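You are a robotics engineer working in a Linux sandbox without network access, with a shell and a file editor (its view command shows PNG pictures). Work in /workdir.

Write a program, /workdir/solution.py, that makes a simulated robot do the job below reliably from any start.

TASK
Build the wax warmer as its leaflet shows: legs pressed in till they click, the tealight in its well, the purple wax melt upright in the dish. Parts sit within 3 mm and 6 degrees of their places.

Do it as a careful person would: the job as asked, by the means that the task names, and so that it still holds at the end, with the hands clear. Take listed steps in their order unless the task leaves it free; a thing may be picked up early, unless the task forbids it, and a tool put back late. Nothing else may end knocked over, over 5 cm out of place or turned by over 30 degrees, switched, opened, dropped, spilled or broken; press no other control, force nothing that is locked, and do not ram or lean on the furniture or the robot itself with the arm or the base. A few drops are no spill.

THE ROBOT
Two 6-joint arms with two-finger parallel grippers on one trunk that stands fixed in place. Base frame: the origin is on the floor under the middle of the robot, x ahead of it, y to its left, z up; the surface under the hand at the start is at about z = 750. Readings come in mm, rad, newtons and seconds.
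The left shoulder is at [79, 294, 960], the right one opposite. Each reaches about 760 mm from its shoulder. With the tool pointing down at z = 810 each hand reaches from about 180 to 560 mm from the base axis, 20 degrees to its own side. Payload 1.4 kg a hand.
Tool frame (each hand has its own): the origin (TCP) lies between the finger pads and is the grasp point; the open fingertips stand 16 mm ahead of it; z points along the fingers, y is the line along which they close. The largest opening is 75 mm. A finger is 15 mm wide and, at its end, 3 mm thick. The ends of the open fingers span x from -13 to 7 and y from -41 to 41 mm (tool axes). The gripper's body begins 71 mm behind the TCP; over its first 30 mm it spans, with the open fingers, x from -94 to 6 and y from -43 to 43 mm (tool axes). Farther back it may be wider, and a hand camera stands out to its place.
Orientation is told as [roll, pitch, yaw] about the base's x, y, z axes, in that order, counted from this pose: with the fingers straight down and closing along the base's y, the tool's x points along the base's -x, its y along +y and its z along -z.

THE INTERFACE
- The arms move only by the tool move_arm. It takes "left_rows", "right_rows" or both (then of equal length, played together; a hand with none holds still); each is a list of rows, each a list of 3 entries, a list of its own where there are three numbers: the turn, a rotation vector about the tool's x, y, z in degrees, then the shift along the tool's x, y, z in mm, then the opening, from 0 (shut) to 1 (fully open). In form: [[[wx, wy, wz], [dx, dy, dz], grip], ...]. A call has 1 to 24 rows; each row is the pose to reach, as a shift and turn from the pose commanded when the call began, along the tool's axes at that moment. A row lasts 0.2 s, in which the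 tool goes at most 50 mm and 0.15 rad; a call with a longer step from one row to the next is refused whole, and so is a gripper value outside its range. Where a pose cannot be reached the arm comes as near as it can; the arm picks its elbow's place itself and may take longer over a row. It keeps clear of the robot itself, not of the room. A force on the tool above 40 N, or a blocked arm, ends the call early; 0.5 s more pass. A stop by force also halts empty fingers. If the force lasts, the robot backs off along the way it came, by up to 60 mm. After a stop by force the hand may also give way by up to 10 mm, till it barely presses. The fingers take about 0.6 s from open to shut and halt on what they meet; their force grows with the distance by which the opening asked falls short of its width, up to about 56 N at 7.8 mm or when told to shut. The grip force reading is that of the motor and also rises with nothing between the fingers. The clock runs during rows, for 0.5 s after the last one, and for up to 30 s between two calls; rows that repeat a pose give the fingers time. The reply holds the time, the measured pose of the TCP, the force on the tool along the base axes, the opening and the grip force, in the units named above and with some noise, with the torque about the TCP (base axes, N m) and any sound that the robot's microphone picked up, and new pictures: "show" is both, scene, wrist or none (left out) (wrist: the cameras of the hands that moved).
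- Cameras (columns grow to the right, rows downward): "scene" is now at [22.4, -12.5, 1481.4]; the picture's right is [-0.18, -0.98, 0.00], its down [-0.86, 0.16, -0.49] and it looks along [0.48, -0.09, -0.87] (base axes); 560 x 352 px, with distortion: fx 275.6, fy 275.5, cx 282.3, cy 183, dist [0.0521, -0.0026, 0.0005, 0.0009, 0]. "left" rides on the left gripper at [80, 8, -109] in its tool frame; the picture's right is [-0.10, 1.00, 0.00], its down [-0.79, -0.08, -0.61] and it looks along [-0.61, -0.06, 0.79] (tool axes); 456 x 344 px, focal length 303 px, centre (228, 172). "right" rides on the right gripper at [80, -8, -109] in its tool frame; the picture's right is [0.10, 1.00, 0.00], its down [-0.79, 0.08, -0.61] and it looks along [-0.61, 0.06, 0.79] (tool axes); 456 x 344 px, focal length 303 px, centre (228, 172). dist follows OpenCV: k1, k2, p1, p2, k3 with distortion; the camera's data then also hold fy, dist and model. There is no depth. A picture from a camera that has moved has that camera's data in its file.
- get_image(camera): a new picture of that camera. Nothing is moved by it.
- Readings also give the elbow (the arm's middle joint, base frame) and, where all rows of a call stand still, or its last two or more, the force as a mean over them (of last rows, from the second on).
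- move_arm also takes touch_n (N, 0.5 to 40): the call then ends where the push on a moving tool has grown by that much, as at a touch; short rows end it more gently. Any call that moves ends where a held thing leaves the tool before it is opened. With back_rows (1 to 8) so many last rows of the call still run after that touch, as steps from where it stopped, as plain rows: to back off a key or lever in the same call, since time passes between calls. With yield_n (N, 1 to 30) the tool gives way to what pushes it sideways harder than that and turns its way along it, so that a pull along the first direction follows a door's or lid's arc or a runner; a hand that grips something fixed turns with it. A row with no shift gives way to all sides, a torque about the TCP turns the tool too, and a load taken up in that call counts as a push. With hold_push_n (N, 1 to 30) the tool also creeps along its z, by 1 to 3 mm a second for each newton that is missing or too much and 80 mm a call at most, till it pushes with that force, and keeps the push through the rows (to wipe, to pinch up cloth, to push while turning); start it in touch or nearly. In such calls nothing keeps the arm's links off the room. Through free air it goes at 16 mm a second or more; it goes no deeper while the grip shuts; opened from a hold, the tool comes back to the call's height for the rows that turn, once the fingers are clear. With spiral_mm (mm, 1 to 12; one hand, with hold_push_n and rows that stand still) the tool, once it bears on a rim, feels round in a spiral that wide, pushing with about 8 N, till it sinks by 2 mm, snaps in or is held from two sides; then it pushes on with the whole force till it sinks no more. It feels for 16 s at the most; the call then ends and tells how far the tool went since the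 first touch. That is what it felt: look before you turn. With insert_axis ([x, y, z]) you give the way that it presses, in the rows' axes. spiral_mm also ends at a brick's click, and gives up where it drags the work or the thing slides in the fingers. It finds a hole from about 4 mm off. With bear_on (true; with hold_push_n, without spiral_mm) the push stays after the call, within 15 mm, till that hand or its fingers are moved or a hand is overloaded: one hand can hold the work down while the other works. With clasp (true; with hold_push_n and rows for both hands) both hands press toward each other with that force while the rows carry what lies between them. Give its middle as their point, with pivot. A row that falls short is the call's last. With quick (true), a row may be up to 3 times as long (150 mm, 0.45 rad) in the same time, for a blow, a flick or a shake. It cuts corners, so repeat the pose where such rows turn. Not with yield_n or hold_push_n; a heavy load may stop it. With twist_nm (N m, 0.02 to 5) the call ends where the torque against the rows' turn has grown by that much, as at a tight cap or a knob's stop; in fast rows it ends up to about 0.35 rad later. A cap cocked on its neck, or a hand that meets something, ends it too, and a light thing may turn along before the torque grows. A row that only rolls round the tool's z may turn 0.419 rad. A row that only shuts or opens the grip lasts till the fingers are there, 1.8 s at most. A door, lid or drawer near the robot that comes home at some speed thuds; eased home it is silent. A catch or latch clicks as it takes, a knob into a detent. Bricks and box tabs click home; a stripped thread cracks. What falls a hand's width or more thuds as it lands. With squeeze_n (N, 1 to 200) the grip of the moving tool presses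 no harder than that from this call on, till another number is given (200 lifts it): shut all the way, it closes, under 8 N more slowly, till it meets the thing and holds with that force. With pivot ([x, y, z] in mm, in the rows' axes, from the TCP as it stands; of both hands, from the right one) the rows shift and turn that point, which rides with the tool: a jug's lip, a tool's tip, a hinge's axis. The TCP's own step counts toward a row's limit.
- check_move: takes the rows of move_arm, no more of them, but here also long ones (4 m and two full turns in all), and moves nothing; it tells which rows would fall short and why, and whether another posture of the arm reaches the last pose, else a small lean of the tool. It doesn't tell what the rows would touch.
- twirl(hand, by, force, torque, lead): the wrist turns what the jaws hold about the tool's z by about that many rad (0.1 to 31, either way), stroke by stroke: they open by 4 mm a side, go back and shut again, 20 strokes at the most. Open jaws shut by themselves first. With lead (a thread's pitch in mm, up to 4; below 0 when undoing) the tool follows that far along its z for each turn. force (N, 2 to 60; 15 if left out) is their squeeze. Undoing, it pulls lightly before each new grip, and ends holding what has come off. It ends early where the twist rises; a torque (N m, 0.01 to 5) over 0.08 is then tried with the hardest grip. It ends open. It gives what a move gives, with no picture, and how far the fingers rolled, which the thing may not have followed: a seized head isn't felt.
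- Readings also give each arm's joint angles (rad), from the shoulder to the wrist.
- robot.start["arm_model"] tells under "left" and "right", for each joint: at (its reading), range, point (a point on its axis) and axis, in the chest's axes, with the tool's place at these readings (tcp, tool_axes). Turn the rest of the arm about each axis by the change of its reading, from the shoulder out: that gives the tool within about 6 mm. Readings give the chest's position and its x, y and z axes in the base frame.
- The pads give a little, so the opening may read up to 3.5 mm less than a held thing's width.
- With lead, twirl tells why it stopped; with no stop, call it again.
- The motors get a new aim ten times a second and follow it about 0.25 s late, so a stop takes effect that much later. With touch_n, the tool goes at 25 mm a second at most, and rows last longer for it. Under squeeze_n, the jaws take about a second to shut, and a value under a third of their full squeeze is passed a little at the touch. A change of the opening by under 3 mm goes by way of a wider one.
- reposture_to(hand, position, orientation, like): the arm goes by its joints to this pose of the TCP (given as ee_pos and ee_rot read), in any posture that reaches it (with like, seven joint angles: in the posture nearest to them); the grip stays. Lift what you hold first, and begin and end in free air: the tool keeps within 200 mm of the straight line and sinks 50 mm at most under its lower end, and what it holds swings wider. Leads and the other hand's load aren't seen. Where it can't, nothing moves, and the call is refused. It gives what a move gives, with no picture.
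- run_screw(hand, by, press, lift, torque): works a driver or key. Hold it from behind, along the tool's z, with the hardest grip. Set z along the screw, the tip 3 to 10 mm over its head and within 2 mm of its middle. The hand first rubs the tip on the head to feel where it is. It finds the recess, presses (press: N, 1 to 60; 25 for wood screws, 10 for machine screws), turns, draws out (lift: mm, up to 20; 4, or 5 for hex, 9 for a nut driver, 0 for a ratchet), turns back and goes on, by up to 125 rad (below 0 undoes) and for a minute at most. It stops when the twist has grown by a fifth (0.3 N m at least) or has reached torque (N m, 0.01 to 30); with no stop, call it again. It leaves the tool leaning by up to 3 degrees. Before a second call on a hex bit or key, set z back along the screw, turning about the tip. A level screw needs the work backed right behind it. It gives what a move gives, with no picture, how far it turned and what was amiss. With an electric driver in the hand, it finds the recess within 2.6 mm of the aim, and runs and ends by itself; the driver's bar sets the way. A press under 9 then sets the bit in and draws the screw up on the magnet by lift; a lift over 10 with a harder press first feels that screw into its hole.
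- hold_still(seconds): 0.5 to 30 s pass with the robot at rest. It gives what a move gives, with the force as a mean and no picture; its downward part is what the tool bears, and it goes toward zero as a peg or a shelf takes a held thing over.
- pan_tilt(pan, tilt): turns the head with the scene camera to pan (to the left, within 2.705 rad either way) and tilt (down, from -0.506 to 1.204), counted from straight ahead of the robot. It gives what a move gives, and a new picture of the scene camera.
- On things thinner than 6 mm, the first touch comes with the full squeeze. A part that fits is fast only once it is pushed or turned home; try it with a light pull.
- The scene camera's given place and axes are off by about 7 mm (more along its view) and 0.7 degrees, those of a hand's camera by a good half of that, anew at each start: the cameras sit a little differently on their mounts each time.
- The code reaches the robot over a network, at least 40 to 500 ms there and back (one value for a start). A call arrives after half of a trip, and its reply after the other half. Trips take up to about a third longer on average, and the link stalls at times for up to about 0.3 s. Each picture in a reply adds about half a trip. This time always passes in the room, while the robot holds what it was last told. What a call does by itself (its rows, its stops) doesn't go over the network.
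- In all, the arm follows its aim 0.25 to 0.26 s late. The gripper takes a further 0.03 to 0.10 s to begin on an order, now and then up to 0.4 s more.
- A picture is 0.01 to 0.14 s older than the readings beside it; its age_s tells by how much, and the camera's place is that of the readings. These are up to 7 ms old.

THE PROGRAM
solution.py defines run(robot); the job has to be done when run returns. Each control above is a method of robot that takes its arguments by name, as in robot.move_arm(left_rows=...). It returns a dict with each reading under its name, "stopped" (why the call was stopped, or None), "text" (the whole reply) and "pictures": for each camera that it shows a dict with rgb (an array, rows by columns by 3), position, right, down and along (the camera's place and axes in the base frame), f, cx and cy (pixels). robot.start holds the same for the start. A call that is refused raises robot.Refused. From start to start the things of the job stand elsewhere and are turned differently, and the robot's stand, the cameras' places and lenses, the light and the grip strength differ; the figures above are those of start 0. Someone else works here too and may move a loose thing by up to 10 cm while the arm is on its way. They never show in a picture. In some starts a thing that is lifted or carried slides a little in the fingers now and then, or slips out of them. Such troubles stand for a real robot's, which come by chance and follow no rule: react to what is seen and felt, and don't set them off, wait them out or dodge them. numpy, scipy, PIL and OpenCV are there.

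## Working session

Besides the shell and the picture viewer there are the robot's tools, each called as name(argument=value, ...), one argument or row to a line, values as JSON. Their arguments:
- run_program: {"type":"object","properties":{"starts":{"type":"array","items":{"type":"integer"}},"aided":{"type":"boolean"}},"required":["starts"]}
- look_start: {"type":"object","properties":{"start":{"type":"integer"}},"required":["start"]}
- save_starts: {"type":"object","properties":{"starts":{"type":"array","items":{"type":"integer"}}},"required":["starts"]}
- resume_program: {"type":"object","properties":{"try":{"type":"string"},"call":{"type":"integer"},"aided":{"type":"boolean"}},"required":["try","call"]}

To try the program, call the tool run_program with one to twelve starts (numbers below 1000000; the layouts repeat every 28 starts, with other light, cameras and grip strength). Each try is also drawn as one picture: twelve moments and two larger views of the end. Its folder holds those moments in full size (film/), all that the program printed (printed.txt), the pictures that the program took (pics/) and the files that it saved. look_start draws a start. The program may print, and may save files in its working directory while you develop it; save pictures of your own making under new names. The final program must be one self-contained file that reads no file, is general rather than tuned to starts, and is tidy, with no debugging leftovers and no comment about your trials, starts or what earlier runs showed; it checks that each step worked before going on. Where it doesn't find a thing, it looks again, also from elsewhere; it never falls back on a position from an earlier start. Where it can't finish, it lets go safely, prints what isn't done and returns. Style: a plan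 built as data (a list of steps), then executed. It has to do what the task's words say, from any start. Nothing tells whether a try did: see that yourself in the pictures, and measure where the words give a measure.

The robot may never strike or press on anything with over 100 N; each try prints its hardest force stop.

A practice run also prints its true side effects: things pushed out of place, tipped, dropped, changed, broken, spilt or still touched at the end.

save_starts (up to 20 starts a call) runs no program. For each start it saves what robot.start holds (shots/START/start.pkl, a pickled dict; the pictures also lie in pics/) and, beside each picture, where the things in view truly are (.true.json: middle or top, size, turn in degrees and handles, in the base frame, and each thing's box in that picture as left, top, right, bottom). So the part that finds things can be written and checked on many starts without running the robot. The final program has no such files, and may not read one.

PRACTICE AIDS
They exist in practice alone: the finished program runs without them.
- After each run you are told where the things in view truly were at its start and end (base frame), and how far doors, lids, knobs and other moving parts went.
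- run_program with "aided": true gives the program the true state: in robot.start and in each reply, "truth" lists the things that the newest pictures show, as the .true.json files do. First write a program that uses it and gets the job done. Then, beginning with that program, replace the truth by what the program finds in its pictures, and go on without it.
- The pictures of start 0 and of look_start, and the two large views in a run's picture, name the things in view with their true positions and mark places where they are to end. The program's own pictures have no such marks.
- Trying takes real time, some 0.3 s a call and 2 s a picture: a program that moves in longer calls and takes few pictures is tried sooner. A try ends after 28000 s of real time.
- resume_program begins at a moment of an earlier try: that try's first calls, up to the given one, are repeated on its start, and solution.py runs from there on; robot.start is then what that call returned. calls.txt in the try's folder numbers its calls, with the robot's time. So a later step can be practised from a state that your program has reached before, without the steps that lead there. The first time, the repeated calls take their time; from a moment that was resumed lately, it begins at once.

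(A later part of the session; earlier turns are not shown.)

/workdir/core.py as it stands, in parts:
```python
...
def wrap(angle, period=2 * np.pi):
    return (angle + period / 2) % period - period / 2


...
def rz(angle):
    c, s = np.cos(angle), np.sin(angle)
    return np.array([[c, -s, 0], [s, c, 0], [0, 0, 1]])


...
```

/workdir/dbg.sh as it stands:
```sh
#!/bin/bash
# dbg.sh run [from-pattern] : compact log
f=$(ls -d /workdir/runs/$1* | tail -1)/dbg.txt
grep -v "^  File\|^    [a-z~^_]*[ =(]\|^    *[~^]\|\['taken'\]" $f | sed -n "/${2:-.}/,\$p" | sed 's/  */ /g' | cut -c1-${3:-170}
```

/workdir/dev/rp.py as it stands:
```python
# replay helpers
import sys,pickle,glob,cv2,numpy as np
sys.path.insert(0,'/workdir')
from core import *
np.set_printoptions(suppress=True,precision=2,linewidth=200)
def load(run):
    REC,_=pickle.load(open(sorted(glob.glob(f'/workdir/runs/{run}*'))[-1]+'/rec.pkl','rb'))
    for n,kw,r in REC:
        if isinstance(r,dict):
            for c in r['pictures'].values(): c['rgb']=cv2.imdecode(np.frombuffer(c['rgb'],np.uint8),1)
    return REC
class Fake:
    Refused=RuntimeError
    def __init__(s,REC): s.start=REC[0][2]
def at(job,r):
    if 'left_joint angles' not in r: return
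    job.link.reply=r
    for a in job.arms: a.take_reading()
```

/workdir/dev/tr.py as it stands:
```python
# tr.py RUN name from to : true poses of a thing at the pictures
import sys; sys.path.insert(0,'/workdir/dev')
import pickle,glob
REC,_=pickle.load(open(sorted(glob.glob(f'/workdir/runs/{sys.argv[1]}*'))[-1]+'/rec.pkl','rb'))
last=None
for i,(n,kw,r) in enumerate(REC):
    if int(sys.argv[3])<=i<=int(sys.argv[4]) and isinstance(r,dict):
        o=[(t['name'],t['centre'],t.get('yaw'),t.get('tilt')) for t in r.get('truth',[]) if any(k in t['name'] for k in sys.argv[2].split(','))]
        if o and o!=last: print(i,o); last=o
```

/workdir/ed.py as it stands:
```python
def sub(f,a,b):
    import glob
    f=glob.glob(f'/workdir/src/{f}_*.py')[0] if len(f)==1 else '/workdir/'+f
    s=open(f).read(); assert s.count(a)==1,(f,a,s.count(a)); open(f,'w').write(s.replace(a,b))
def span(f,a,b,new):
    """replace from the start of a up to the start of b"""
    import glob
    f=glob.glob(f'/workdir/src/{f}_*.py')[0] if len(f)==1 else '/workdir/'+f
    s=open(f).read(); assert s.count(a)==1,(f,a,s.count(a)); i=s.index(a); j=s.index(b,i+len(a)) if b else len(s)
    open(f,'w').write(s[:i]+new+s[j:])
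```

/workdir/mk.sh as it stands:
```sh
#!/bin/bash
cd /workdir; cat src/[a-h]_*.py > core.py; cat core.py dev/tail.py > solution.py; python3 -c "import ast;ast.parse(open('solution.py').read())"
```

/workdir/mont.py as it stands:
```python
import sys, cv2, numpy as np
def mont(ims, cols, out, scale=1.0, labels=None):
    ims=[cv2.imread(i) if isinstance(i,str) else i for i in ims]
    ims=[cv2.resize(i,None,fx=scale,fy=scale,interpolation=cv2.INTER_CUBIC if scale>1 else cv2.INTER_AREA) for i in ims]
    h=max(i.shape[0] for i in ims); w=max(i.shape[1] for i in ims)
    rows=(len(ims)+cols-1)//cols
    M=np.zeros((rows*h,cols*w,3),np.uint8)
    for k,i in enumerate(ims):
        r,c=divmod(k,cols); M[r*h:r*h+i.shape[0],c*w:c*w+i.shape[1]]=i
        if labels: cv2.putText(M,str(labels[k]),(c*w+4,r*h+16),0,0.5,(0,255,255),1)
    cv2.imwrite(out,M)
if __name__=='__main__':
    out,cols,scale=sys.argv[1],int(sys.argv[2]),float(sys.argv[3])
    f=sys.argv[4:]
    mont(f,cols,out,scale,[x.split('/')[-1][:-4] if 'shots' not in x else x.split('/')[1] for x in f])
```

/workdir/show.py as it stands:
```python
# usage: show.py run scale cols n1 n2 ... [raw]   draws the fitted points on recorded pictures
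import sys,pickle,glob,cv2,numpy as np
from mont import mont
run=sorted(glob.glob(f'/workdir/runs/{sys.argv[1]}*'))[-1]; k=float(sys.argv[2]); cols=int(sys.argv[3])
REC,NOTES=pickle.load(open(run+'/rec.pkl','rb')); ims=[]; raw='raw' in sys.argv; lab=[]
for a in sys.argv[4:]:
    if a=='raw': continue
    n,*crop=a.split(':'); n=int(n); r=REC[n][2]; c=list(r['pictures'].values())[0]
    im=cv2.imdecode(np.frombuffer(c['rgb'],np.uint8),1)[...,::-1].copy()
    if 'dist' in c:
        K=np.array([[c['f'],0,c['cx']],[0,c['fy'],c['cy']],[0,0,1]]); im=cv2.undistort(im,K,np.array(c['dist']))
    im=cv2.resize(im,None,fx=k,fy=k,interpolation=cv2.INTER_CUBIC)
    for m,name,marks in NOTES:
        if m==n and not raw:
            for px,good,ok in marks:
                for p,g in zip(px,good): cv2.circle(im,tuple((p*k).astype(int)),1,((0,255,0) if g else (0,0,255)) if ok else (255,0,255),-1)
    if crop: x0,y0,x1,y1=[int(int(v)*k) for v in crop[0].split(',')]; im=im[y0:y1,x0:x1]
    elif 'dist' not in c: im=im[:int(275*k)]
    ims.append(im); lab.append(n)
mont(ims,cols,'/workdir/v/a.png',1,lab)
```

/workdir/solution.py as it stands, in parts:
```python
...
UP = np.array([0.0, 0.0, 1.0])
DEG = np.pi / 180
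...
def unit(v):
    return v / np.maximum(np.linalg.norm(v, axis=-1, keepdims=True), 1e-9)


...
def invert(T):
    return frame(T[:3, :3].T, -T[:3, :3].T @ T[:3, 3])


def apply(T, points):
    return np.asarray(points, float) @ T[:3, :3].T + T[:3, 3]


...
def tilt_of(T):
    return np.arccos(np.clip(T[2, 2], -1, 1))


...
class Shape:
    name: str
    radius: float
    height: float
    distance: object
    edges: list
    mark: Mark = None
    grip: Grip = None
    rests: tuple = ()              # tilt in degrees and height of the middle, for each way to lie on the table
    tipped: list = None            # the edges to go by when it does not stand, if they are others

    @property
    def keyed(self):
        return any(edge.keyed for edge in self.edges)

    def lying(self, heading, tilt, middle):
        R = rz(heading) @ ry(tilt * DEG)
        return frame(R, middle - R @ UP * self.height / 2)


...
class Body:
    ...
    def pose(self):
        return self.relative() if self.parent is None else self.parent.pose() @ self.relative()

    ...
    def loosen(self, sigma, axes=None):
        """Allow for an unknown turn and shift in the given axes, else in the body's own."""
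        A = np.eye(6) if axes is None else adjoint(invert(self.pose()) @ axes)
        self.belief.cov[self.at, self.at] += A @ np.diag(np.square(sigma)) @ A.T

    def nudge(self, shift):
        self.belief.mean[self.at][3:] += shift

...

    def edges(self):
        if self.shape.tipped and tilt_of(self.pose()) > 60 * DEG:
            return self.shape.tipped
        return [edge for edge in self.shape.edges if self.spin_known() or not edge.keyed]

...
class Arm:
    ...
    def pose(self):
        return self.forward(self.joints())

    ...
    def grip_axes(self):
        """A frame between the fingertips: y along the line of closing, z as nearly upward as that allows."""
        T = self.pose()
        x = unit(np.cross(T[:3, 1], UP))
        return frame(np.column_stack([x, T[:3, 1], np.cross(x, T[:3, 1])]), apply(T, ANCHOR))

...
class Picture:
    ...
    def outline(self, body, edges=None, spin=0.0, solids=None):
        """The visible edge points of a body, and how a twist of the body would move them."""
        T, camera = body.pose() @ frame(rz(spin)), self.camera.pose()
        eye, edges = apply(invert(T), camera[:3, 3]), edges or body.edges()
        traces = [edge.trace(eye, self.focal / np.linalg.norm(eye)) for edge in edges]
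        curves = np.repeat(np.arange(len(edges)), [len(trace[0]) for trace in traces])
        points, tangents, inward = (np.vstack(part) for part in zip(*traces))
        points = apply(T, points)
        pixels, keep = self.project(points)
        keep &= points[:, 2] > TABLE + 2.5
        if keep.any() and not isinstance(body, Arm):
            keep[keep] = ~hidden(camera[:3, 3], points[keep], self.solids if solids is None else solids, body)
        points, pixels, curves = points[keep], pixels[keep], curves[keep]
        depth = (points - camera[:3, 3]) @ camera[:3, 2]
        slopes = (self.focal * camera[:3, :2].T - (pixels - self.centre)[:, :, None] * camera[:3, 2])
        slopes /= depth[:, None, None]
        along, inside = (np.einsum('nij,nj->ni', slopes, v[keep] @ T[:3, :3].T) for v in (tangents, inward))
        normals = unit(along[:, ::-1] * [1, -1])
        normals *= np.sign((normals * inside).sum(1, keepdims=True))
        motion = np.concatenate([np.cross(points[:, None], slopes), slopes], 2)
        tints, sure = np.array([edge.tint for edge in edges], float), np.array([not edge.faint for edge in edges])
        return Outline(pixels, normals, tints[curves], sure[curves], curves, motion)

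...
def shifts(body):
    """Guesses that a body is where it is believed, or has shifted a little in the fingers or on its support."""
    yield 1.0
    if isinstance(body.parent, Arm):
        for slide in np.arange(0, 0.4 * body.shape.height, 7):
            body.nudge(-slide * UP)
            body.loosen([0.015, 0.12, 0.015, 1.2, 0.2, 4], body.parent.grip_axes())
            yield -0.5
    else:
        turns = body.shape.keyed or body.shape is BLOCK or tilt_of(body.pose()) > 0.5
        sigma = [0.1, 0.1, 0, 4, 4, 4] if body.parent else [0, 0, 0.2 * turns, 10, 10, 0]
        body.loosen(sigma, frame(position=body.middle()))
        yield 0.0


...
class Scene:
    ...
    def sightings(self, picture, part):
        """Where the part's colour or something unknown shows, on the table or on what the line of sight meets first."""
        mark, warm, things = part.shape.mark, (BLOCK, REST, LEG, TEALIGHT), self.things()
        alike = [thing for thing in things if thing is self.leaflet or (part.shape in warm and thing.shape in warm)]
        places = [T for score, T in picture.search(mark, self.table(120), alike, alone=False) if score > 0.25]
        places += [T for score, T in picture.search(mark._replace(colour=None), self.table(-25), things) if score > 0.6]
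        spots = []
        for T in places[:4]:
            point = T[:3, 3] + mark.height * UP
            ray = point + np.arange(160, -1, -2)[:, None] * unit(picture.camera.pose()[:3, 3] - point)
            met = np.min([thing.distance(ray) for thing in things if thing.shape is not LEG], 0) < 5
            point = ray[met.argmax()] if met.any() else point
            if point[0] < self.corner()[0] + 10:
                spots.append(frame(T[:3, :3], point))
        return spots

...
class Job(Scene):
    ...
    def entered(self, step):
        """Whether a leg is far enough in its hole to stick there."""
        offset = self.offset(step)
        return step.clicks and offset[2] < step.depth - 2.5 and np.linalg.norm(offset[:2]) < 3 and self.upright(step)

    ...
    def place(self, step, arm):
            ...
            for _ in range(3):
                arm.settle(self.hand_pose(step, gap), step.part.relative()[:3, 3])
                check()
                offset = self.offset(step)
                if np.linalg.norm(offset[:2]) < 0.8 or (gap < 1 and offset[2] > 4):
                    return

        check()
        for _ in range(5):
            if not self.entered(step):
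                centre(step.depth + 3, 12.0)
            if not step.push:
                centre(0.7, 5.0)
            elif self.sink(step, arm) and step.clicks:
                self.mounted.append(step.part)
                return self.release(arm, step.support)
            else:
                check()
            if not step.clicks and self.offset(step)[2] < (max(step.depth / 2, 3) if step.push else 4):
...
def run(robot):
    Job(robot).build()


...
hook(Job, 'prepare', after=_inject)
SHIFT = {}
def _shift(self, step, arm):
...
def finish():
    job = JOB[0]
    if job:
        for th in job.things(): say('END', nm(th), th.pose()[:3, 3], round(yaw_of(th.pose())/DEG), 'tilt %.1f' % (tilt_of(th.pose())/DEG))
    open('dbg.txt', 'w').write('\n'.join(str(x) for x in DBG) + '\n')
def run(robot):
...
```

```bash
cd /workdir && ./dbg.sh 031_start9 | sed -n '238,244p' | cut -c1-150;  ./dbg.sh 031_start9 | sed -n '245,332p' | grep "identify\|WEIGH\|\[None" | cut -c1-130 | head -8; ./dbg.sh 031_start9 | sed -n '404,426p' | cut -c1-150
```

```text
 #207 l n5 p [354.3 71.3 796. ] F [ 0 0 -1] w 51.6 
 #208 l n3 p [352.7 70.8 822.2] F [ 0 0 -1] w 51.6 
find cpu 104
 #209 l n23 p [ 184.9 62.3 1059.6] F [ 0 -1 0] w 51.6 
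 #210 l n24 p [ 212.3 523.5 1052.8] F [-1 0 0] w 51.6 
 #211 l n1 p [ 201.1 531.1 1052.6] F [0 1 0] w 51.6 
 pic #212 s [wax 0.00 0.00] [None 0.58 0.11]
identify at [ 473.7 -215. 766.8] -32
 WEIGH tealight merit 1.9 middle [ 472. -215.5 763.2] tilt 96 dir -27 on None cpu 112
 pic #225 s [wax 0.00 0.00] [None 0.59 0.17]
 pic #227 s [wax 0.00 0.00] [None 0.54 0.15]
 pic #229 s [wax 0.00 0.00] [None 0.57 0.19]
 pic #231 l [wax 0.00 0.00] [None 0.82 0.47]
identify at [658. 112. 766.] 0
 WEIGH tealight merit -1.1 middle [ 472. -215.5 763.2] tilt 96 dir -27 on None cpu 122
 pic #364 r base(81 100 d0.1) teali(20 100 d0.1)
 = off [3. 0.6 9.5] tilt 0.2 in hand [10.8 -0.1 21.6] -50.7
 #365 l n6 p [ 456.8 -225.7 809.1] F [-1 0 0] w 37.1 
 #366 l n7 p [ 459.2 -228.8 814.2] F [0 0 0] w 37.0 
 #367 l n6 p [ 456.1 -225.8 807. ] F [0 0 0] w 37.0 
 #368 l n7 p [ 458.9 -227.8 811.2] F [-1 2 1] w 37.0 
 pic #370 l base(125 92 d0.3) teali(51 88 d0.4)
 pic #371 r base(78 100 d0.3) teali(20 100 d0.4)
 = off [ 0.9 -0.8 9.4] tilt 0.6 in hand [10.7 -0.1 21.3] -51.2
 #372 l n6 p [ 457.1 -226.8 808.9] F [-2 3 1] w 37.0 
 #373 l n6 p [ 457. -224.1 809.7] F [0 0 0] w 37.0 lag [ -9 21 -27 14 -2 -12]
 #374 l n5 p [ 459. -227.7 810.9] F [ 1 -1 -1] w 37.0 
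 #375 l n6 p [ 456.8 -228.3 811.4] F [-2 2 0] w 37.0 
 pic #377 l base(133 87 d0.1) teali(51 88 d0.0)
 pic #378 r base(78 100 d0.2) teali(20 100 d0.0)
 = off [-0.9 -1.5 9.3] tilt 0.1 in hand [10.6 -0.1 21.3] -51.1
 #379 l n5 p [ 458.7 -227.6 802.6] F [0 0 1] w 37.0 
 #380 l n4 p [ 458.1 -227.9 801.6] F [ 0 -1 6] w 37.0 lag [-8 40 17 46 3 -9]
 #381 l n4 p [ 459.1 -228.2 803. ] F [-2 0 3] w 37.0 
 pic #383 l base(102 77 d0.6) teali!(21 100 d0.0)
 pic #384 r base(79 99 d0.1) teali!(13 100 d0.0)
 = off [ 1.1 -0.7 0.2] tilt 0.0 in hand [10.6 -0.1 21.3] -51.1
MISHAP the tealight is not where it was
```

```bash
cd /workdir && python3 show.py 031_start9 2 2 377:100,60,360,260 378:100,40,360,240 383:100,60,360,260 384:100,40,360,240
```

```text
(no output)
```

View /workdir/v/a.png

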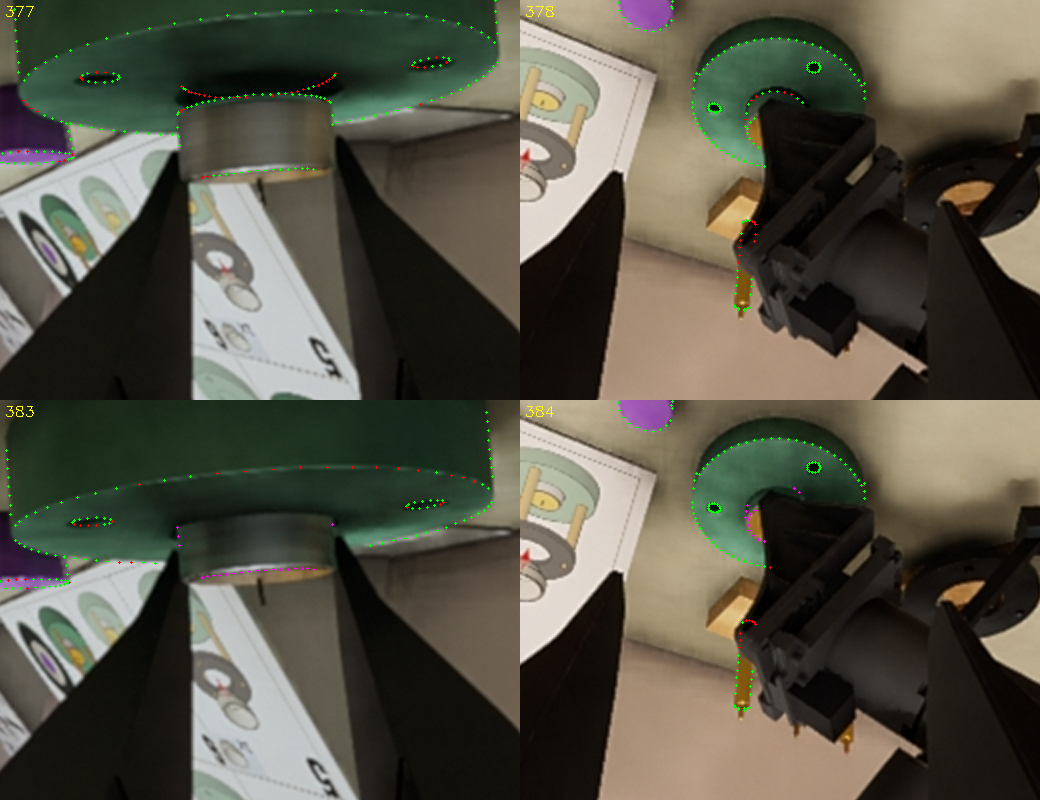

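```bash
cd /workdir && python3 - <<'E'
from ed import *
sub('b', "tipped: list = None            # the edges to go by when it does not stand, if they are others", "sidelong: list = None          # the edges to go by when its top barely shows, if they are others")
sub('c', """    def edges(self):
        if self.shape.tipped and tilt_of(self.pose()) > 60 * DEG:
            return self.shape.tipped
""", """    def edges(self, eye):
        if self.shape.sidelong and unit(eye - self.shape.height * UP)[2] < 0.25:
            return self.shape.sidelong
""")
sub('d', "def edges(self):", "def edges(self, eye):")
sub('e', """        eye, edges = apply(invert(T), camera[:3, 3]), edges or body.edges()
""", """        eye = apply(invert(T), camera[:3, 3])
        edges = edges or body.edges(eye)
""")
sub('g', "things) if score > 0.6]", "things) if score > 0.4]")
E
./mk.sh; sed -i 's/^SHIFT = {}/SHIFT = {0: (50, -60, 0), 2: (-70, 40, 0), 4: (30, 75, 0), 6: (-60, -50, 0)}/' solution.py; grep -n "^SHIFT" solution.py; grep -n "edges(" src/*.py | grep -v "def \|find_edges\|finger_edges"
```

```text
1876:SHIFT = {0: (50, -60, 0), 2: (-70, 40, 0), 4: (30, 75, 0), 6: (-60, -50, 0)}
src/e_vision.py:67:        edges = edges or body.edges(eye)
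```

run_program(
  starts=[3],
  aided=true,
)

```text
start 3: the program ran to its end; ended at 2073 s after 1104 calls; force stops 0; side effects: none; picture: runs/032_start3/film.png
truly, at the start (base frame, mm): warmer base middle [489.0, -113.0, 761.0], turned 71.0 degrees; beeswax tealight middle [363.0, -160.0, 758.0], turned -133.0 degrees; dish ring middle [434.0, 39.0, 768.0], turned -91.0 degrees; warmer dish middle [456.0, -360.0, 763.0], turned -45.0 degrees; wax melt middle [392.0, -284.0, 762.0], turned -105.0 degrees; warmer leg middle [665.0, 17.0, 810.0], turned 70.0 degrees; warmer leg middle [648.0, -30.0, 810.0], turned 70.0 degrees; warmer leg middle [631.0, -77.0, 810.0], turned 70.0 degrees; wick pin middle [329.0, 471.0, 807.0], turned 90.0 degrees; pin block middle [330.0, 470.0, 767.0], turned -90.0 degrees; clamp ring middle [200.0, 485.0, 767.0], turned 90.0 degrees; ball mould leaflet middle [539.0, 610.0, 883.0], turned -90.0 degrees; ring rest middle [434.0, 39.0, 757.0], turned -111.0 degrees; wax warmer leaflet middle [644.0, -410.0, 883.0], turned -90.0 degrees; leg block middle [648.0, -30.0, 761.0], turned -110.0 degrees
truly, at the end (base frame, mm): warmer base middle [489.0, -113.0, 761.0], turned 71.0 degrees; beeswax tealight middle [488.0, -113.0, 775.0], turned -141.0 degrees; dish ring middle [489.0, -112.0, 851.0], turned -170.0 degrees; warmer dish middle [488.0, -112.0, 854.0], turned -15.0 degrees; wax melt middle [490.0, -112.0, 858.0], turned 5.0 degrees; warmer leg middle [450.0, -99.0, 810.0], turned 42.0 degrees; warmer leg middle [496.0, -153.0, 810.0], turned 41.0 degrees; warmer leg middle [520.0, -86.0, 810.0], turned 61.0 degrees; wick pin middle [329.0, 471.0, 807.0], turned 90.0 degrees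; clamp ring middle [200.0, 485.0, 767.0], turned 90.0 degrees; upper mould half middle [170.0, 600.0, 774.0], turned 90.0 degrees; pin block middle [330.0, 470.0, 767.0], turned -90.0 degrees; lower mould half middle [190.0, 720.0, 770.0], turned 90.0 degrees; mould seal middle [290.0, 760.0, 770.0], turned 90.0 degrees; seal rest middle [290.0, 760.0, 761.0], turned 90.0 degrees; ball mould leaflet middle [539.0, 610.0, 883.0], turned -90.0 degrees
the base is not where it was; trying again
the base is not where it was; trying again
the base is not where it was; trying again
the ring does not go into its place; trying again
the ring does not go into its place; trying again
the right arm was stopped in row 6 (right hand): the held thing left the tool; the commanded pose is now the measured one; trying again
the right arm was stopped in row 4 (right hand): the held thing left the tool; the commanded pose is now the measured one; trying again
the right arm was stopped in row 9 (right hand): the held thing left the tool; the commanded pose is now the measured one; trying again
the right arm was stopped in row 17 (right hand): the held thing left the tool; the commanded pose is now the measured one; trying again
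the melt is not where it was; trying again
the melt is not where it was; trying again
the right arm was stopped in row 18 (right hand): the held thing left the tool; the commanded pose is now the measured one; trying again
```

```bash
cd /workdir && ./dbg.sh 032_start3 | grep -n "GRASP\|MISHAP\|WEIGH.*merit [1-9]\|INJECT" | cut -c1-140
```

```text
25:INJECTED
28:GRASP tealight in its well right pitch 25 h 24 head 30 q [ 0.4 0.3 2.4 -0. 1.5 -0.1] to [ 478.9 -107.3 766.9] cpu 28
40:INJECT base shift (50, -60, 0)
52:MISHAP the base is not where it was
62:GRASP held tealight in its well [ 479.2 -107.3 767. ]
113:GRASP first leg pressed in right pitch 40 h 60 head 30 q [ 0.4 1. 1.1 0.3 1.5 -0.1] to [509.8 -79.9 760.8] cpu 51
168:GRASP second leg pressed in right pitch 50 h 59 head 50 q [ 0.4 1.1 1. 0.2 1.2 -0.3] to [ 488. -147. 760.9] cpu 61
182:INJECT base shift (-70, 40, 0)
194:MISHAP the base is not where it was
204:GRASP held second leg pressed in [ 488.4 -147.7 761. ]
251:GRASP third leg pressed in left pitch 50 h 59 head -21 q [0.4 1.1 1. 0.2 1.6 0.1] to [440.7 -94.5 761. ] cpu 76
311:GRASP ring on the legs right pitch 25 h 18 head 50 q [ 0.8 0.8 1.5 0.4 1.6 -0. ] to [ 479.5 -106.8 846.9] cpu 99
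326:INJECT base shift (30, 75, 0)
339:MISHAP the base is not where it was
353:GRASP held ring on the legs [ 480. -107. 847.]
461:MISHAP the ring does not go into its place
470:GRASP held ring on the legs [ 480.5 -106.3 847.2]
609:MISHAP the ring does not go into its place
618:GRASP held ring on the legs [ 480.6 -105.5 847.2]
638:MISHAP the right arm was stopped in row 6 (right hand): the held thing left the tool; the commanded pose is now the measured one
656: WEIGH ring merit 9.5 middle [ 480. -107.3 860.4] tilt 10 dir 40 on base cpu 169
666:GRASP ring on the legs right pitch 25 h 18 head 29 q [0.5 0.7 1.3 0.9 1.6 0. ] to [ 480.7 -105.5 847.2] cpu 177
687:MISHAP the right arm was stopped in row 4 (right hand): the held thing left the tool; the commanded pose is now the measured one
703: WEIGH ring merit 9.5 middle [ 481.3 -109.2 852.3] tilt 0 dir -152 on base cpu 189
713:GRASP ring on the legs right pitch 25 h 18 head 11 q [0.4 0.5 1.6 0.5 1.6 0.1] to [ 480.8 -105.3 847.2] cpu 198
782:GRASP dish in the ring right pitch 25 h 34 head -10 q [-0.1 0.5 2.1 0.1 1.6 0. ] to [ 481.5 -105.4 841.2] cpu 210
843:GRASP melt in the dish right pitch 25 h 32 head 0 q [0.1 0.3 2.4 0. 1.6 0.1] to [ 481. -104.4 847.1] cpu 224
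855:INJECT base shift (-60, -50, 0)
859:MISHAP the right arm was stopped in row 9 (right hand): the held thing left the tool; the commanded pose is now the measured one
879: WEIGH melt merit 8.1 middle [ 398.5 -280.2 762.9] tilt 82 dir -82 on None cpu 233
885:GRASP melt in the dish right pitch 45 h 31 head -82 q [-0.4 0.9 1.7 0.9 1. 1. ] to [ 481.3 -104.3 847.2] cpu 235
901:MISHAP the right arm was stopped in row 17 (right hand): the held thing left the tool; the commanded pose is now the measured one
918: WEIGH melt merit 5.9 middle [ 474.9 -283.7 762.2] tilt 180 dir 174 on None cpu 242
923:GRASP melt put down right pitch -140 h 13 head 20 q [-0. 0.5 2.3 -0.3 1.3 -0.3] to [ 410.4 -286.6 771.3] cpu 264
938:MISHAP the melt is not where it was
954: WEIGH melt merit 5.9 middle [ 474.6 -284. 762.2] tilt 180 dir -169 on None cpu 274
959:GRASP melt put down right pitch -145 h 13 head -20 q [ 0.1 0.6 2.2 -0.1 1.8 0.4] to [ 404.6 -288.4 771.3] cpu 290
995: WEIGH melt merit 7.7 middle [ 402.9 -287. 763. ] tilt 82 dir 90 on None cpu 299
1001:GRASP melt in the dish right pitch 65 h 27 head 90 q [ 0.3 0.7 1.9 0.7 1.9 -1.2] to [ 480.6 -104.9 846.8] cpu 304
1046:MISHAP the melt is not where it was
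1055:GRASP held melt in the dish [ 480.2 -104.9 846.9]
1058:MISHAP the right arm was stopped in row 18 (right hand): the held thing left the tool; the commanded pose is now the measured one
1074: WEIGH melt merit 5.2 middle [ 529.8 -402.7 762. ] tilt 180 dir -136 on None cpu 321
1079:GRASP melt put down right pitch -150 h 12 head 0 q [-0.2 0.8 1.7 0.1 1.5 -0.2] to [ 404.5 -408.4 771.3] cpu 339
1117: WEIGH melt merit 8.1 middle [ 405.6 -403.9 762.7] tilt 82 dir 90 on None cpu 349
1123:GRASP melt in the dish right pitch 45 h 31 head 90 q [ 0.1 0.8 2. 0.5 2.2 -1.4] to [ 480.1 -105. 846.9] cpu 353
```

```bash
cd /workdir && ./dbg.sh 032_start3 | sed -n '339,400p' | cut -c1-165
```

```text
MISHAP the base is not where it was
back_off cpu 106
 #322 r n8 p [482.9 -41.4 967.9] F [ 0 0 -2] w 27.0 
survey cpu 106
 #323 l n10 p [ 228.9 78.4 1064.4] F [ 0 -1 1] w 74.5 
 #324 l n23 p [ 202.8 537.1 1062.2] F [0 1 1] w 74.5 
 #325 r n14 p [ 294.4 -174.3 1055.8] F [2 1 0] w 27.0 
 #326 r n19 p [ 188. -537.3 1053.1] F [ 1 0 -2] w 27.0 
 pic #327 s base!(22 0 d0.0) [green 0.73 0.30] base(21 100 d2.0) leg b(11 100 d0.1) dish(34 90 d0.0) melt(16 100 d0.0)
 #328 l n24 p [455. 0.4 942.2] F [-1 2 -2] w 74.5 
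 #329 l n6 p [421.5 -57. 878. ] F [ 2 -1 1] w 74.5 
 pic #331 l base(71 100 d0.9) base(76 99 d0.2)
 #332 l n11 p [ 257.2 105.3 1062.3] F [ 0 -1 0] w 74.5 
 #333 l n22 p [ 205.6 541.5 1061.6] F [0 2 1] w 74.5 
GRASP held ring on the legs [ 480. -107. 847.]
place cpu 109
 #334 r n24 p [498.4 -68. 917.8] F [-3 -2 -3] w 25.8 
 pic #336 r ring(198 70 d8.1)
 = off [-4.8 8.8 46.3] tilt 6.1 yaw -0.7 in hand [ 7.4 -37.1 21.9] -30.7
 #337 r n4 p [501.7 -74.3 901.3] F [ 3 2 -1] w 25.8 
 #338 l n24 p [ 479.9 207.2 1017.5] F [-1 0 0] w 74.5 
 #339 l n6 p [ 474.4 107.9 1008.9] F [0 1 0] w 74.5 
 pic #341 r base(21 100 d0.2) ring(198 74 d0.1)
 pic #342 l base(62 98 d4.1) ring(105 78 d0.9)
 = off [-0.8 -0.9 28.9] tilt 0.3 yaw 0.2 in hand [ 7.3 -37.2 22.1] -30.7
 #343 r n2 p [501.4 -73.5 894.1] F [ 0 0 -1] w 25.8 
 #344 r n3 p [502.5 -74.6 884. ] F [2 2 0] w 25.8 
 #345 r n6 p [502.2 -76. 886.4] F [ 0 -1 -1] w 25.8 
 #346 r n6 p [503.2 -75.1 887.4] F [ 1 1 -1] w 25.8 
 #347 r n4 p [503.3 -74.2 886.4] F [ 1 -1 -2] w 25.8 
 pic #349 r base(14 93 d1.3) ring(198 73 d0.2)
 pic #350 l base(60 98 d0.3) ring(102 79 d0.4)
 = off [ 0.8 1.4 15. ] tilt 0.5 yaw -0.0 in hand [ 7.2 -37.2 22.2] -30.4
 #351 r n6 p [502.4 -76.4 884.2] F [-2 0 0] w 25.8 
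 #352 r n6 p [502.4 -73. 888. ] F [0 0 0] w 25.8 
 #353 r n6 p [501.5 -76.3 885.4] F [ 1 0 -2] w 25.8 
 #354 r n6 p [503.1 -76.5 886.7] F [ 0 1 -2] w 25.8 
 pic #356 r base(15 87 d0.2) ring(198 75 d0.1)
 pic #357 l base(61 97 d0.3) ring(102 74 d0.1)
 = off [ 0.5 -0.9 15.3] tilt 0.1 yaw 0.2 in hand [ 7.2 -37.3 22.3] -30.4
 #358 r n6 p [501.9 -75.1 885. ] F [ 0 0 -1] w 25.8 
 #359 r n6 p [502.7 -75.7 888.4] F [ 0 0 -1] w 25.8 
 #360 r n6 p [502.4 -75.3 883.5] F [-3 -1 -1] w 25.8 
 #361 r n7 p [502.8 -75.6 886.3] F [-1 -1 -1] w 25.8 
 pic #363 r base(12 100 d0.4) ring(198 75 d0.1)
 pic #364 l base(61 97 d0.4) ring(101 76 d0.3)
 = off [ 0. 0.2 15.1] tilt 0.2 yaw -0.1 in hand [ 7.1 -37.3 22.3] -30.3
 #365 r n8 p [505.1 -76.4 883.4] F [-1 1 6] w 25.8 lag [ -1 28 9 -10 -1 2]
 #366 r n1 p [504.5 -75.9 883.1] F [-2 -2 0] w 25.8 lag [ -2 28 -5 16 -13 -2]
 #367 r n1 p [504.4 -76.7 883.7] F [-2 -1 -2] w 25.8 
 pic #369 r base(13 100 d0.2) ring(197 70 d0.6)
 pic #370 l base(61 97 d0.3) ring(101 78 d0.6)
 = off [ 1.5 -0.8 12.9] tilt 0.6 yaw 0.0 in hand [ 7.1 -37.5 21.7] -30.8
 #371 r n2 p [500.9 -77.3 892.8] F [ 1 2 -2] w 25.8 
 #372 r n5 p [503.7 -74.5 887. ] F [ 0 0 -1] w 25.8 
 #373 r n6 p [502.6 -75.4 885.9] F [-1 -1 -1] w 25.8 
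 pic #375 r base(14 93 d0.7) ring(197 74 d0.0)
 pic #376 l base(61 98 d0.2) ring(102 79 d0.3)
 = off [-0.4 0.7 14.7] tilt 0.3 yaw -0.2 in hand [ 7.2 -37.5 21.7] -30.8
 #377 r n8 p [504.6 -74.6 883. ] F [-1 0 4] w 25.8 lag [-4 27 6 -8 -4 -1]
 #378 r n1 p [504.4 -74.4 883. ] F [1 0 2] w 25.8 lag [ -3 32 -11 25 -15 3]
 #379 r n1 p [502.4 -76.4 884.7] F [-1 -1 -2] w 25.8 
```

```bash
cd /workdir && python3 dev/tr.py 032_start3 "dish ring,warmer base" 358 372 | cut -c1-150; python3 dev/tr.py 032_start3 "warmer leg" 358 372 | cut -c1-220 | tail -2;  python3 show.py 032_start3 3 2 331:130,30,330,200 364:130,20,330,190 363:100,0,360,170
```

```text
358 [('warmer base', [489.0, -113.0, 761.0], 71.0, 0), ('dish ring', [487.0, -113.0, 864.0], -177.0, 0)]
359 [('warmer base', [489.0, -113.0, 761.0], 71.0, 0), ('dish ring', [488.0, -113.0, 867.0], -178.0, 0)]
360 [('warmer base', [489.0, -113.0, 761.0], 71.0, 0), ('dish ring', [488.0, -113.0, 863.0], -178.0, 0)]
361 [('warmer base', [489.0, -113.0, 761.0], 71.0, 0), ('dish ring', [488.0, -113.0, 865.0], -178.0, 0)]
365 [('warmer base', [489.0, -113.0, 761.0], 71.0, 0), ('dish ring', [491.0, -114.0, 863.0], -177.0, 0)]
366 [('warmer base', [489.0, -113.0, 761.0], 71.0, 0), ('dish ring', [490.0, -114.0, 863.0], -178.0, 0)]
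367 [('warmer base', [489.0, -113.0, 761.0], 71.0, 0), ('dish ring', [490.0, -114.0, 863.0], -178.0, 1)]
371 [('warmer base', [489.0, -113.0, 761.0], 71.0, 0), ('dish ring', [487.0, -116.0, 872.0], -178.0, 1)]
372 [('warmer base', [489.0, -113.0, 761.0], 71.0, 0), ('dish ring', [489.0, -112.0, 866.0], -178.0, 0)]
366 [('warmer leg', [450.0, -100.0, 810.0], 41.0, 0), ('warmer leg', [496.0, -154.0, 810.0], 41.0, 0), ('warmer leg', [520.0, -86.0, 810.0], 60.0, 0)]
371 [('warmer leg', [450.0, -100.0, 810.0], 41.0, 0), ('warmer leg', [496.0, -153.0, 810.0], 41.0, 0), ('warmer leg', [520.0, -86.0, 810.0], 60.0, 0)]
```

View /workdir/v/a.png

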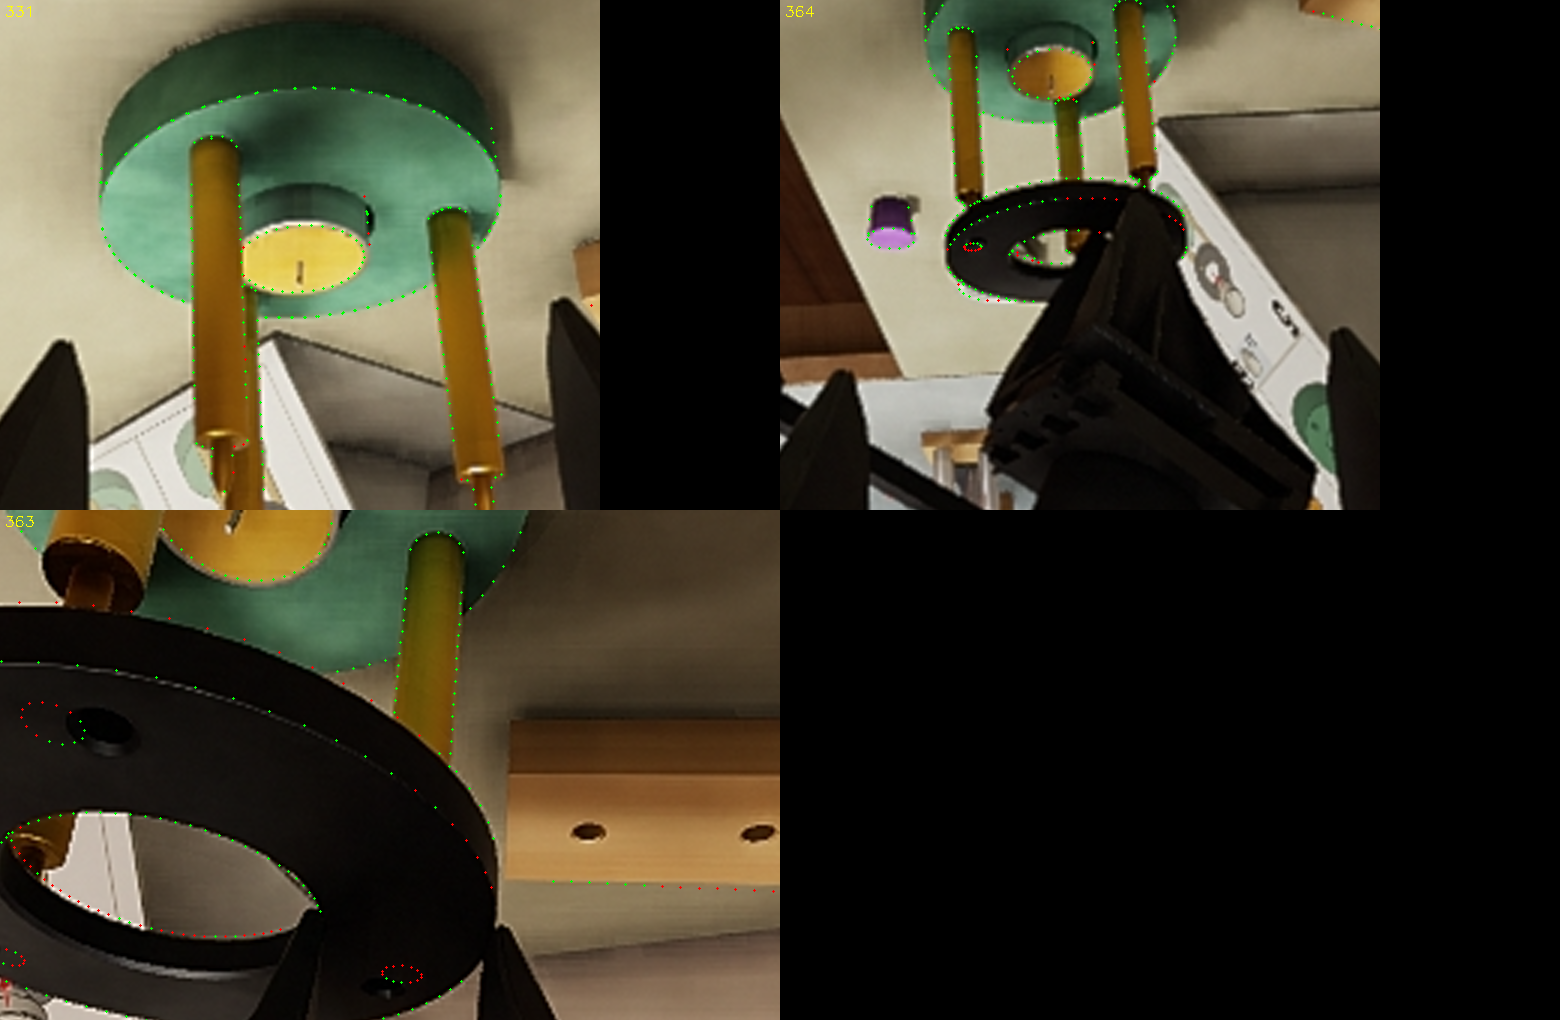

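```bash
cd /workdir && cat > /tmp/t.py <<'E'
import sys; sys.path.insert(0,'/workdir/dev')
from rp import *
REC=load('032_start3')
for i in range(300,345):
    n,kw,r=REC[i]
    if not isinstance(r,dict) or 'truth' not in r or 'right_ee_pos' not in r: continue
    t=[x for x in r['truth'] if x['name']=='dish ring']
    if t and n=='move_arm' and 'right_rows' in kw:
        t=t[0]; d=np.array(t['middle'])-r['right_ee_pos']; yaw=r['right_ee_rot'][2]
        print(i, rz(-yaw)@d, round(wrap(t.get('turn',t.get('turned',0))-yaw/DEG,120),1) if not isinstance(t.get('turn'),list) else t['turn'], r['right_gripper_width'], np.round(np.array(r['right_ee_rot'])/DEG))
print(t)
E
python3 /tmp/t.py; ./dbg.sh 032_start3 | sed -n '322,338p' | grep "pic\|= off" | cut -c1-165
```

```text
 pic #306 r ring(203 85 d1.1)
 pic #309 r ring(202 78 d0.9)
 pic #314 r ring(189 83 d1.0)
 = off [-3.8 -1.8 49.4] tilt 0.6 yaw 0.3 in hand [ 0.9 -36.8 17.3] -25.0
 pic #320 r base!(19 21 d0.0) ring(189 83 d0.1)
 pic #321 l base!(53 6 d0.0) ring(123 72 d4.7)
 = off [-1.5 -0.1 29.3] tilt 0.3 yaw 0.3 in hand [ 0.9 -36.8 17.1] -25.0Traceback (most recent call last):
  File "/tmp/t.py", line 9, in <module>
    t=t[0]; d=np.array(t['middle'])-r['right_ee_pos']; yaw=r['right_ee_rot'][2]
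                       ~^^^^^^^^^^
KeyError: 'middle'
```

```bash
cd /workdir && cat dev/tr.py; python3 - <<'E'
import sys; sys.path.insert(0,'/workdir/dev')
from rp import *
REC=load('032_start3')
print([x for x in REC[334][2]['truth'] if x['name']=='dish ring'])
E
```

```text
# tr.py RUN name from to : true poses of a thing at the pictures
import sys; sys.path.insert(0,'/workdir/dev')
import pickle,glob
REC,_=pickle.load(open(sorted(glob.glob(f'/workdir/runs/{sys.argv[1]}*'))[-1]+'/rec.pkl','rb'))
last=None
for i,(n,kw,r) in enumerate(REC):
    if int(sys.argv[3])<=i<=int(sys.argv[4]) and isinstance(r,dict):
        o=[(t['name'],t['centre'],t.get('yaw'),t.get('tilt')) for t in r.get('truth',[]) if any(k in t['name'] for k in sys.argv[2].split(','))]
        if o and o!=last: print(i,o); last=o
[{'name': 'dish ring', 'centre': [484.0, -106.0, 895.0], 'size': [102.0, 102.0, 8.0], 'yaw': -178.0, 'tilt': 6, 'foot_top_z': [884.0, 907.0]}]
```

```bash
cd /workdir && sed -i "s/t\['middle'\]/t['centre']/; s/round(wrap.*r\['right_gripper_width'\]/round(wrap(t['yaw']-yaw\/DEG,120),1), t['tilt'], t['centre'][2], r['right_gripper_width']/; /^print(t)/d" /tmp/t.py; python3 /tmp/t.py
```

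```text
302 [ -4.01 -36.76 -39.  ] -22.1 0 768.0 47.9 [ -1. -27.  51.]
303 [ -3.5 -41.1 -37.4] -22.7 0 768.0 47.9 [ -1. -27.  52.]
304 [ -2.85 -39.32 -36.4 ] -22.5 0 768.0 47.9 [ -1. -27.  52.]
307 [ -3.11 -40.01 -18.5 ] -23.0 0 768.0 47.9 [ -1. -27.  52.]
310 [ -0.94 -40.63 -16.8 ] -21.9 0 768.0 27.0 [ -1. -27.  52.]
311 [ -1.64 -41.18 -18.  ] -21.9 1 795.0 27.0 [ -1. -26.  52.]
312 [ -1.18 -34.3  -15.  ] -22.1 1 900.0 27.0 [ -2. -26.  94.]
315 [ -1.99 -34.45 -15.8 ] -22.1 1 878.0 27.0 [ -2. -26.  94.]
322 [ -2.15 -35.06 -13.9 ] -23.8 3 954.0 27.0 [ -6. -28.  96.]
325 [ -1.22 -38.47 -14.8 ] -21.7 8 1041.0 27.0 [ -0. -19.  31.]
326 [ -1.3  -30.71 -16.1 ] -24.0 6 1037.0 27.0 [  0. -17. -59.]
334 [  4.69 -40.36 -22.8 ] -30.6 6 895.0 25.8 [  1. -26. -27.]
337 [  5.85 -42.23 -22.3 ] -31.8 0 879.0 25.8 [ -1. -31. -25.]
343 [  5.42 -42.31 -21.1 ] -32.4 0 873.0 25.8 [ -1. -32. -26.]
344 [  4.02 -40.5  -21.  ] -32.0 0 863.0 25.8 [ -2. -31. -25.]
```

```bash
cd /workdir && python3 - <<'E'
from ed import *
sub('e', """    if isinstance(body.parent, Arm):
        for slide in np.arange(0, 0.4 * body.shape.height, 7):
            body.nudge(-slide * UP)
            body.loosen([0.015, 0.12, 0.015, 1.2, 0.2, 4], body.parent.grip_axes())
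""", """    if isinstance(body.parent, Arm):
        swing = 0.1 if body.shape.grip.offset else 0.015
        for slide in np.arange(0, 0.4 * body.shape.height, 7):
            body.nudge(-slide * UP)
            body.loosen([0.015, 0.12, swing, 1.2, 0.2, 4], body.parent.grip_axes())
""")
sub('h', """        for _ in range(5):
            if not self.entered(step):
""", """        for attempt in range(5):
            if attempt and step.part.shape.keyed:
                step.part.loosen([0, 0, 0.2, 0, 0, 0])
            if not self.entered(step):
""")
E
cat > dev/replay.py <<'E'
# replay.py RUN upto [python statements]: runs solution.py on the recorded replies; log in /tmp/dbg.txt
import sys,pickle,glob,cv2,numpy as np,os
sys.path.insert(0,'/workdir'); import solution as S
R,_=pickle.load(open(sorted(glob.glob(f'/workdir/runs/{sys.argv[1]}*'))[-1]+'/rec.pkl','rb'))
for n,kw,r in R:
    if isinstance(r,dict):
        for c in r['pictures'].values(): c['rgb']=cv2.imdecode(np.frombuffer(c['rgb'],np.uint8),1)
class End(BaseException): pass
class Fake:
    class Refused(Exception): pass
    start=R[0][2]; i=0
    def __getattr__(s,name):
        def f(**kw):
            s.i+=1
            if s.i>int(sys.argv[2]) or s.i>=len(R) or R[s.i][0]!=name: print('end at',s.i,name); raise End
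            if isinstance(R[s.i][2],str): raise s.Refused(R[s.i][2])
            return R[s.i][2]
        return f
if len(sys.argv)>3: exec(sys.argv[3],S.__dict__)
os.chdir('/tmp')
try: S.run(Fake())
except End: S.finish()
E
./mk.sh; time python3 dev/replay.py 032_start3 343 "SHIFT.update({0: (50, -60, 0), 2: (-70, 40, 0), 4: (30, 75, 0)})"; grep -A1 "pic #3[0-9][0-9] .*ring" /tmp/dbg.txt | grep -v "^--\|^  #" | sed 's/  */ /g' | cut -c1-150 | tail -12
```

```text
the base is not where it was; trying again
the base is not where it was; trying again
the base is not where it was; trying again
end at 344 move_arm
 pic #306 r ring(203 85 d1.1)
 pic #309 r ring(202 78 d0.9)
 pic #314 r ring(189 83 d1.0)
 = off [-3.8 -1.8 49.4] tilt 0.6 yaw 0.3 in hand [ 0.9 -36.8 17.3] -25.0
 pic #320 r base!(19 21 d0.0) ring(189 83 d0.1)
 pic #321 l base!(53 6 d0.0) ring(123 72 d4.7)
 = off [-1.5 -0.1 29.3] tilt 0.3 yaw 0.3 in hand [ 0.9 -36.8 17.1] -25.0
 pic #336 r ring(197 87 d7.9)
 = off [-4.8 8.7 46.2] tilt 6.0 yaw -8.6 in hand [ 7.3 -37.2 21.8] -30.5
 pic #341 r base(21 100 d0.2) ring(197 87 d0.2)
 pic #342 l base(62 98 d4.0) ring(103 86 d0.8)
 = off [-0.8 -0.9 28.9] tilt 0.2 yaw -7.6 in hand [ 7.2 -37.3 22. ] -30.5
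real	1m32.652s
user	2m8.166s
sys	0m2.137s
```

```bash
cd /workdir && ./dbg.sh 032_start3 | sed -n '632,638p;683,687p;856,859p;897,901p;1040,1058p' | cut -c1-130; python3 dev/tr.py 032_start3 "wax melt" 985 1010 | cut -c1-100 | tail -5
```

```text
 #601 r n6 p [500.4 -72.2 888.3] F [ 1 0 -1] w 25.8 
 #602 r n6 p [499. -73.9 884.1] F [ 0 2 -2] w 25.8 
 pic #604 r base(18 94 d1.2) ring(198 74 d0.3)
 pic #605 l base(68 100 d0.2) ring(99 72 d0.2)
 = off [-1.6 0.8 12.6] tilt 0.5 yaw 0.5 in hand [ 8.9 -37.4 20.8] -37.9
 #606 r n6 p [502.4 -73.1 890.3] F [1 0 1] w 1.2 stopped in row 6 (right hand): the held thing left the tool; the commanded pose i
MISHAP the right arm was stopped in row 6 (right hand): the held thing left the tool; the commanded pose is now the measured one
 = off [-1.6 -2.2 9.5] tilt 10.0 yaw -1.9
 #646 r n2 p [472. -79.1 873.5] F [1 1 2] w 25.6 
place cpu 179
 #647 r n5 p [470.1 -79.3 880.3] F [-2 0 -1] w 1.8 stopped in row 4 (right hand): the held thing left the tool; the commanded pose
MISHAP the right arm was stopped in row 4 (right hand): the held thing left the tool; the commanded pose is now the measured one
place cpu 225
 #807 r n5 p [ 389.6 -286.3 816.8] F [ 0 -1 -1] w 27.9 
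 #808 r n9 p [ 422.9 -188.2 942.5] F [-1 -1 0] w 10.7 stopped in row 9 (right hand): the held thing left the tool; the commanded p
MISHAP the right arm was stopped in row 9 (right hand): the held thing left the tool; the commanded pose is now the measured one
 #845 r n2 p [ 398.2 -304.6 770.5] F [0 0 0] w 28.0 
place cpu 235
 #846 r n5 p [ 398.6 -304.4 801.9] F [ 0 0 -1] w 28.0 
 #847 r n24 p [ 465.1 -222.8 892.3] F [ 2 0 -1] w 11.5 stopped in row 17 (right hand): the held thing left the tool; the commanded
MISHAP the right arm was stopped in row 17 (right hand): the held thing left the tool; the commanded pose is now the measured one
 = off [-0.2 -0.7 23. ] tilt 0.2 in hand [21.6 -1. 17.4] -64.5
 #975 r n5 p [ 481.5 -114.8 888. ] F [-1 1 0] w 28.8 
 #976 r n3 p [ 482.3 -113.5 881.5] F [-1 0 0] w 28.8 
 pic #978 r melt!(35 0 d0.0)
 pic #979 l base(41 92 d0.2)
 = off [ 0.8 -0.5 -0.3] tilt 0.2 in hand [21.7 -1. 17.1] -64.4
MISHAP the melt is not where it was
back_off cpu 311
 #980 r n8 p [ 484.4 -112.8 955.4] F [-1 0 -1] w 28.8 
survey cpu 311
 #981 l n7 p [ 274.6 124. 1060.8] F [ 1 -1 0] w 74.5 
 #982 l n21 p [ 202.6 540.4 1064.3] F [0 0 0] w 74.5 
 #983 r n11 p [ 303.9 -191.1 1060.2] F [ 0 1 -1] w 28.0 
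 #984 r n18 p [ 187. -536.6 1053.5] F [0 0 0] w 28.0 
 pic #985 s base(15 100 d0.0) leg b(11 100 d0.1)
GRASP held melt in the dish [ 480.2 -104.9 846.9]
place cpu 312
 #986 r n23 p [ 500.9 -280.6 952.4] F [-1 0 0] w 6.6 stopped in row 18 (right hand): the held thing left the tool; the commanded p
MISHAP the right arm was stopped in row 18 (right hand): the held thing left the tool; the commanded pose is now the measured one
985 [('wax melt', [186.0, -524.0, 1036.0], 94.0, 49)]
986 [('wax melt', [533.0, -411.0, 762.0], 15.0, 180)]
```

```bash
cd /workdir && python3 show.py 032_start3 2 2 973:100,40,360,240 974:100,40,360,240 978:100,40,360,240 979:100,40,360,240; python3 dev/tr.py 032_start3 "wax melt,warmer dish" 975 980 | cut -c1-150
```

```text
975 [('warmer dish', [488.0, -112.0, 854.0], -15.0, 0), ('wax melt', [488.0, -114.0, 865.0], 177.0, 1)]
976 [('warmer dish', [488.0, -112.0, 854.0], -15.0, 0), ('wax melt', [489.0, -113.0, 859.0], 177.0, 1)]
980 [('warmer dish', [488.0, -112.0, 854.0], -15.0, 0), ('wax melt', [490.0, -113.0, 932.0], 177.0, 1)]
```

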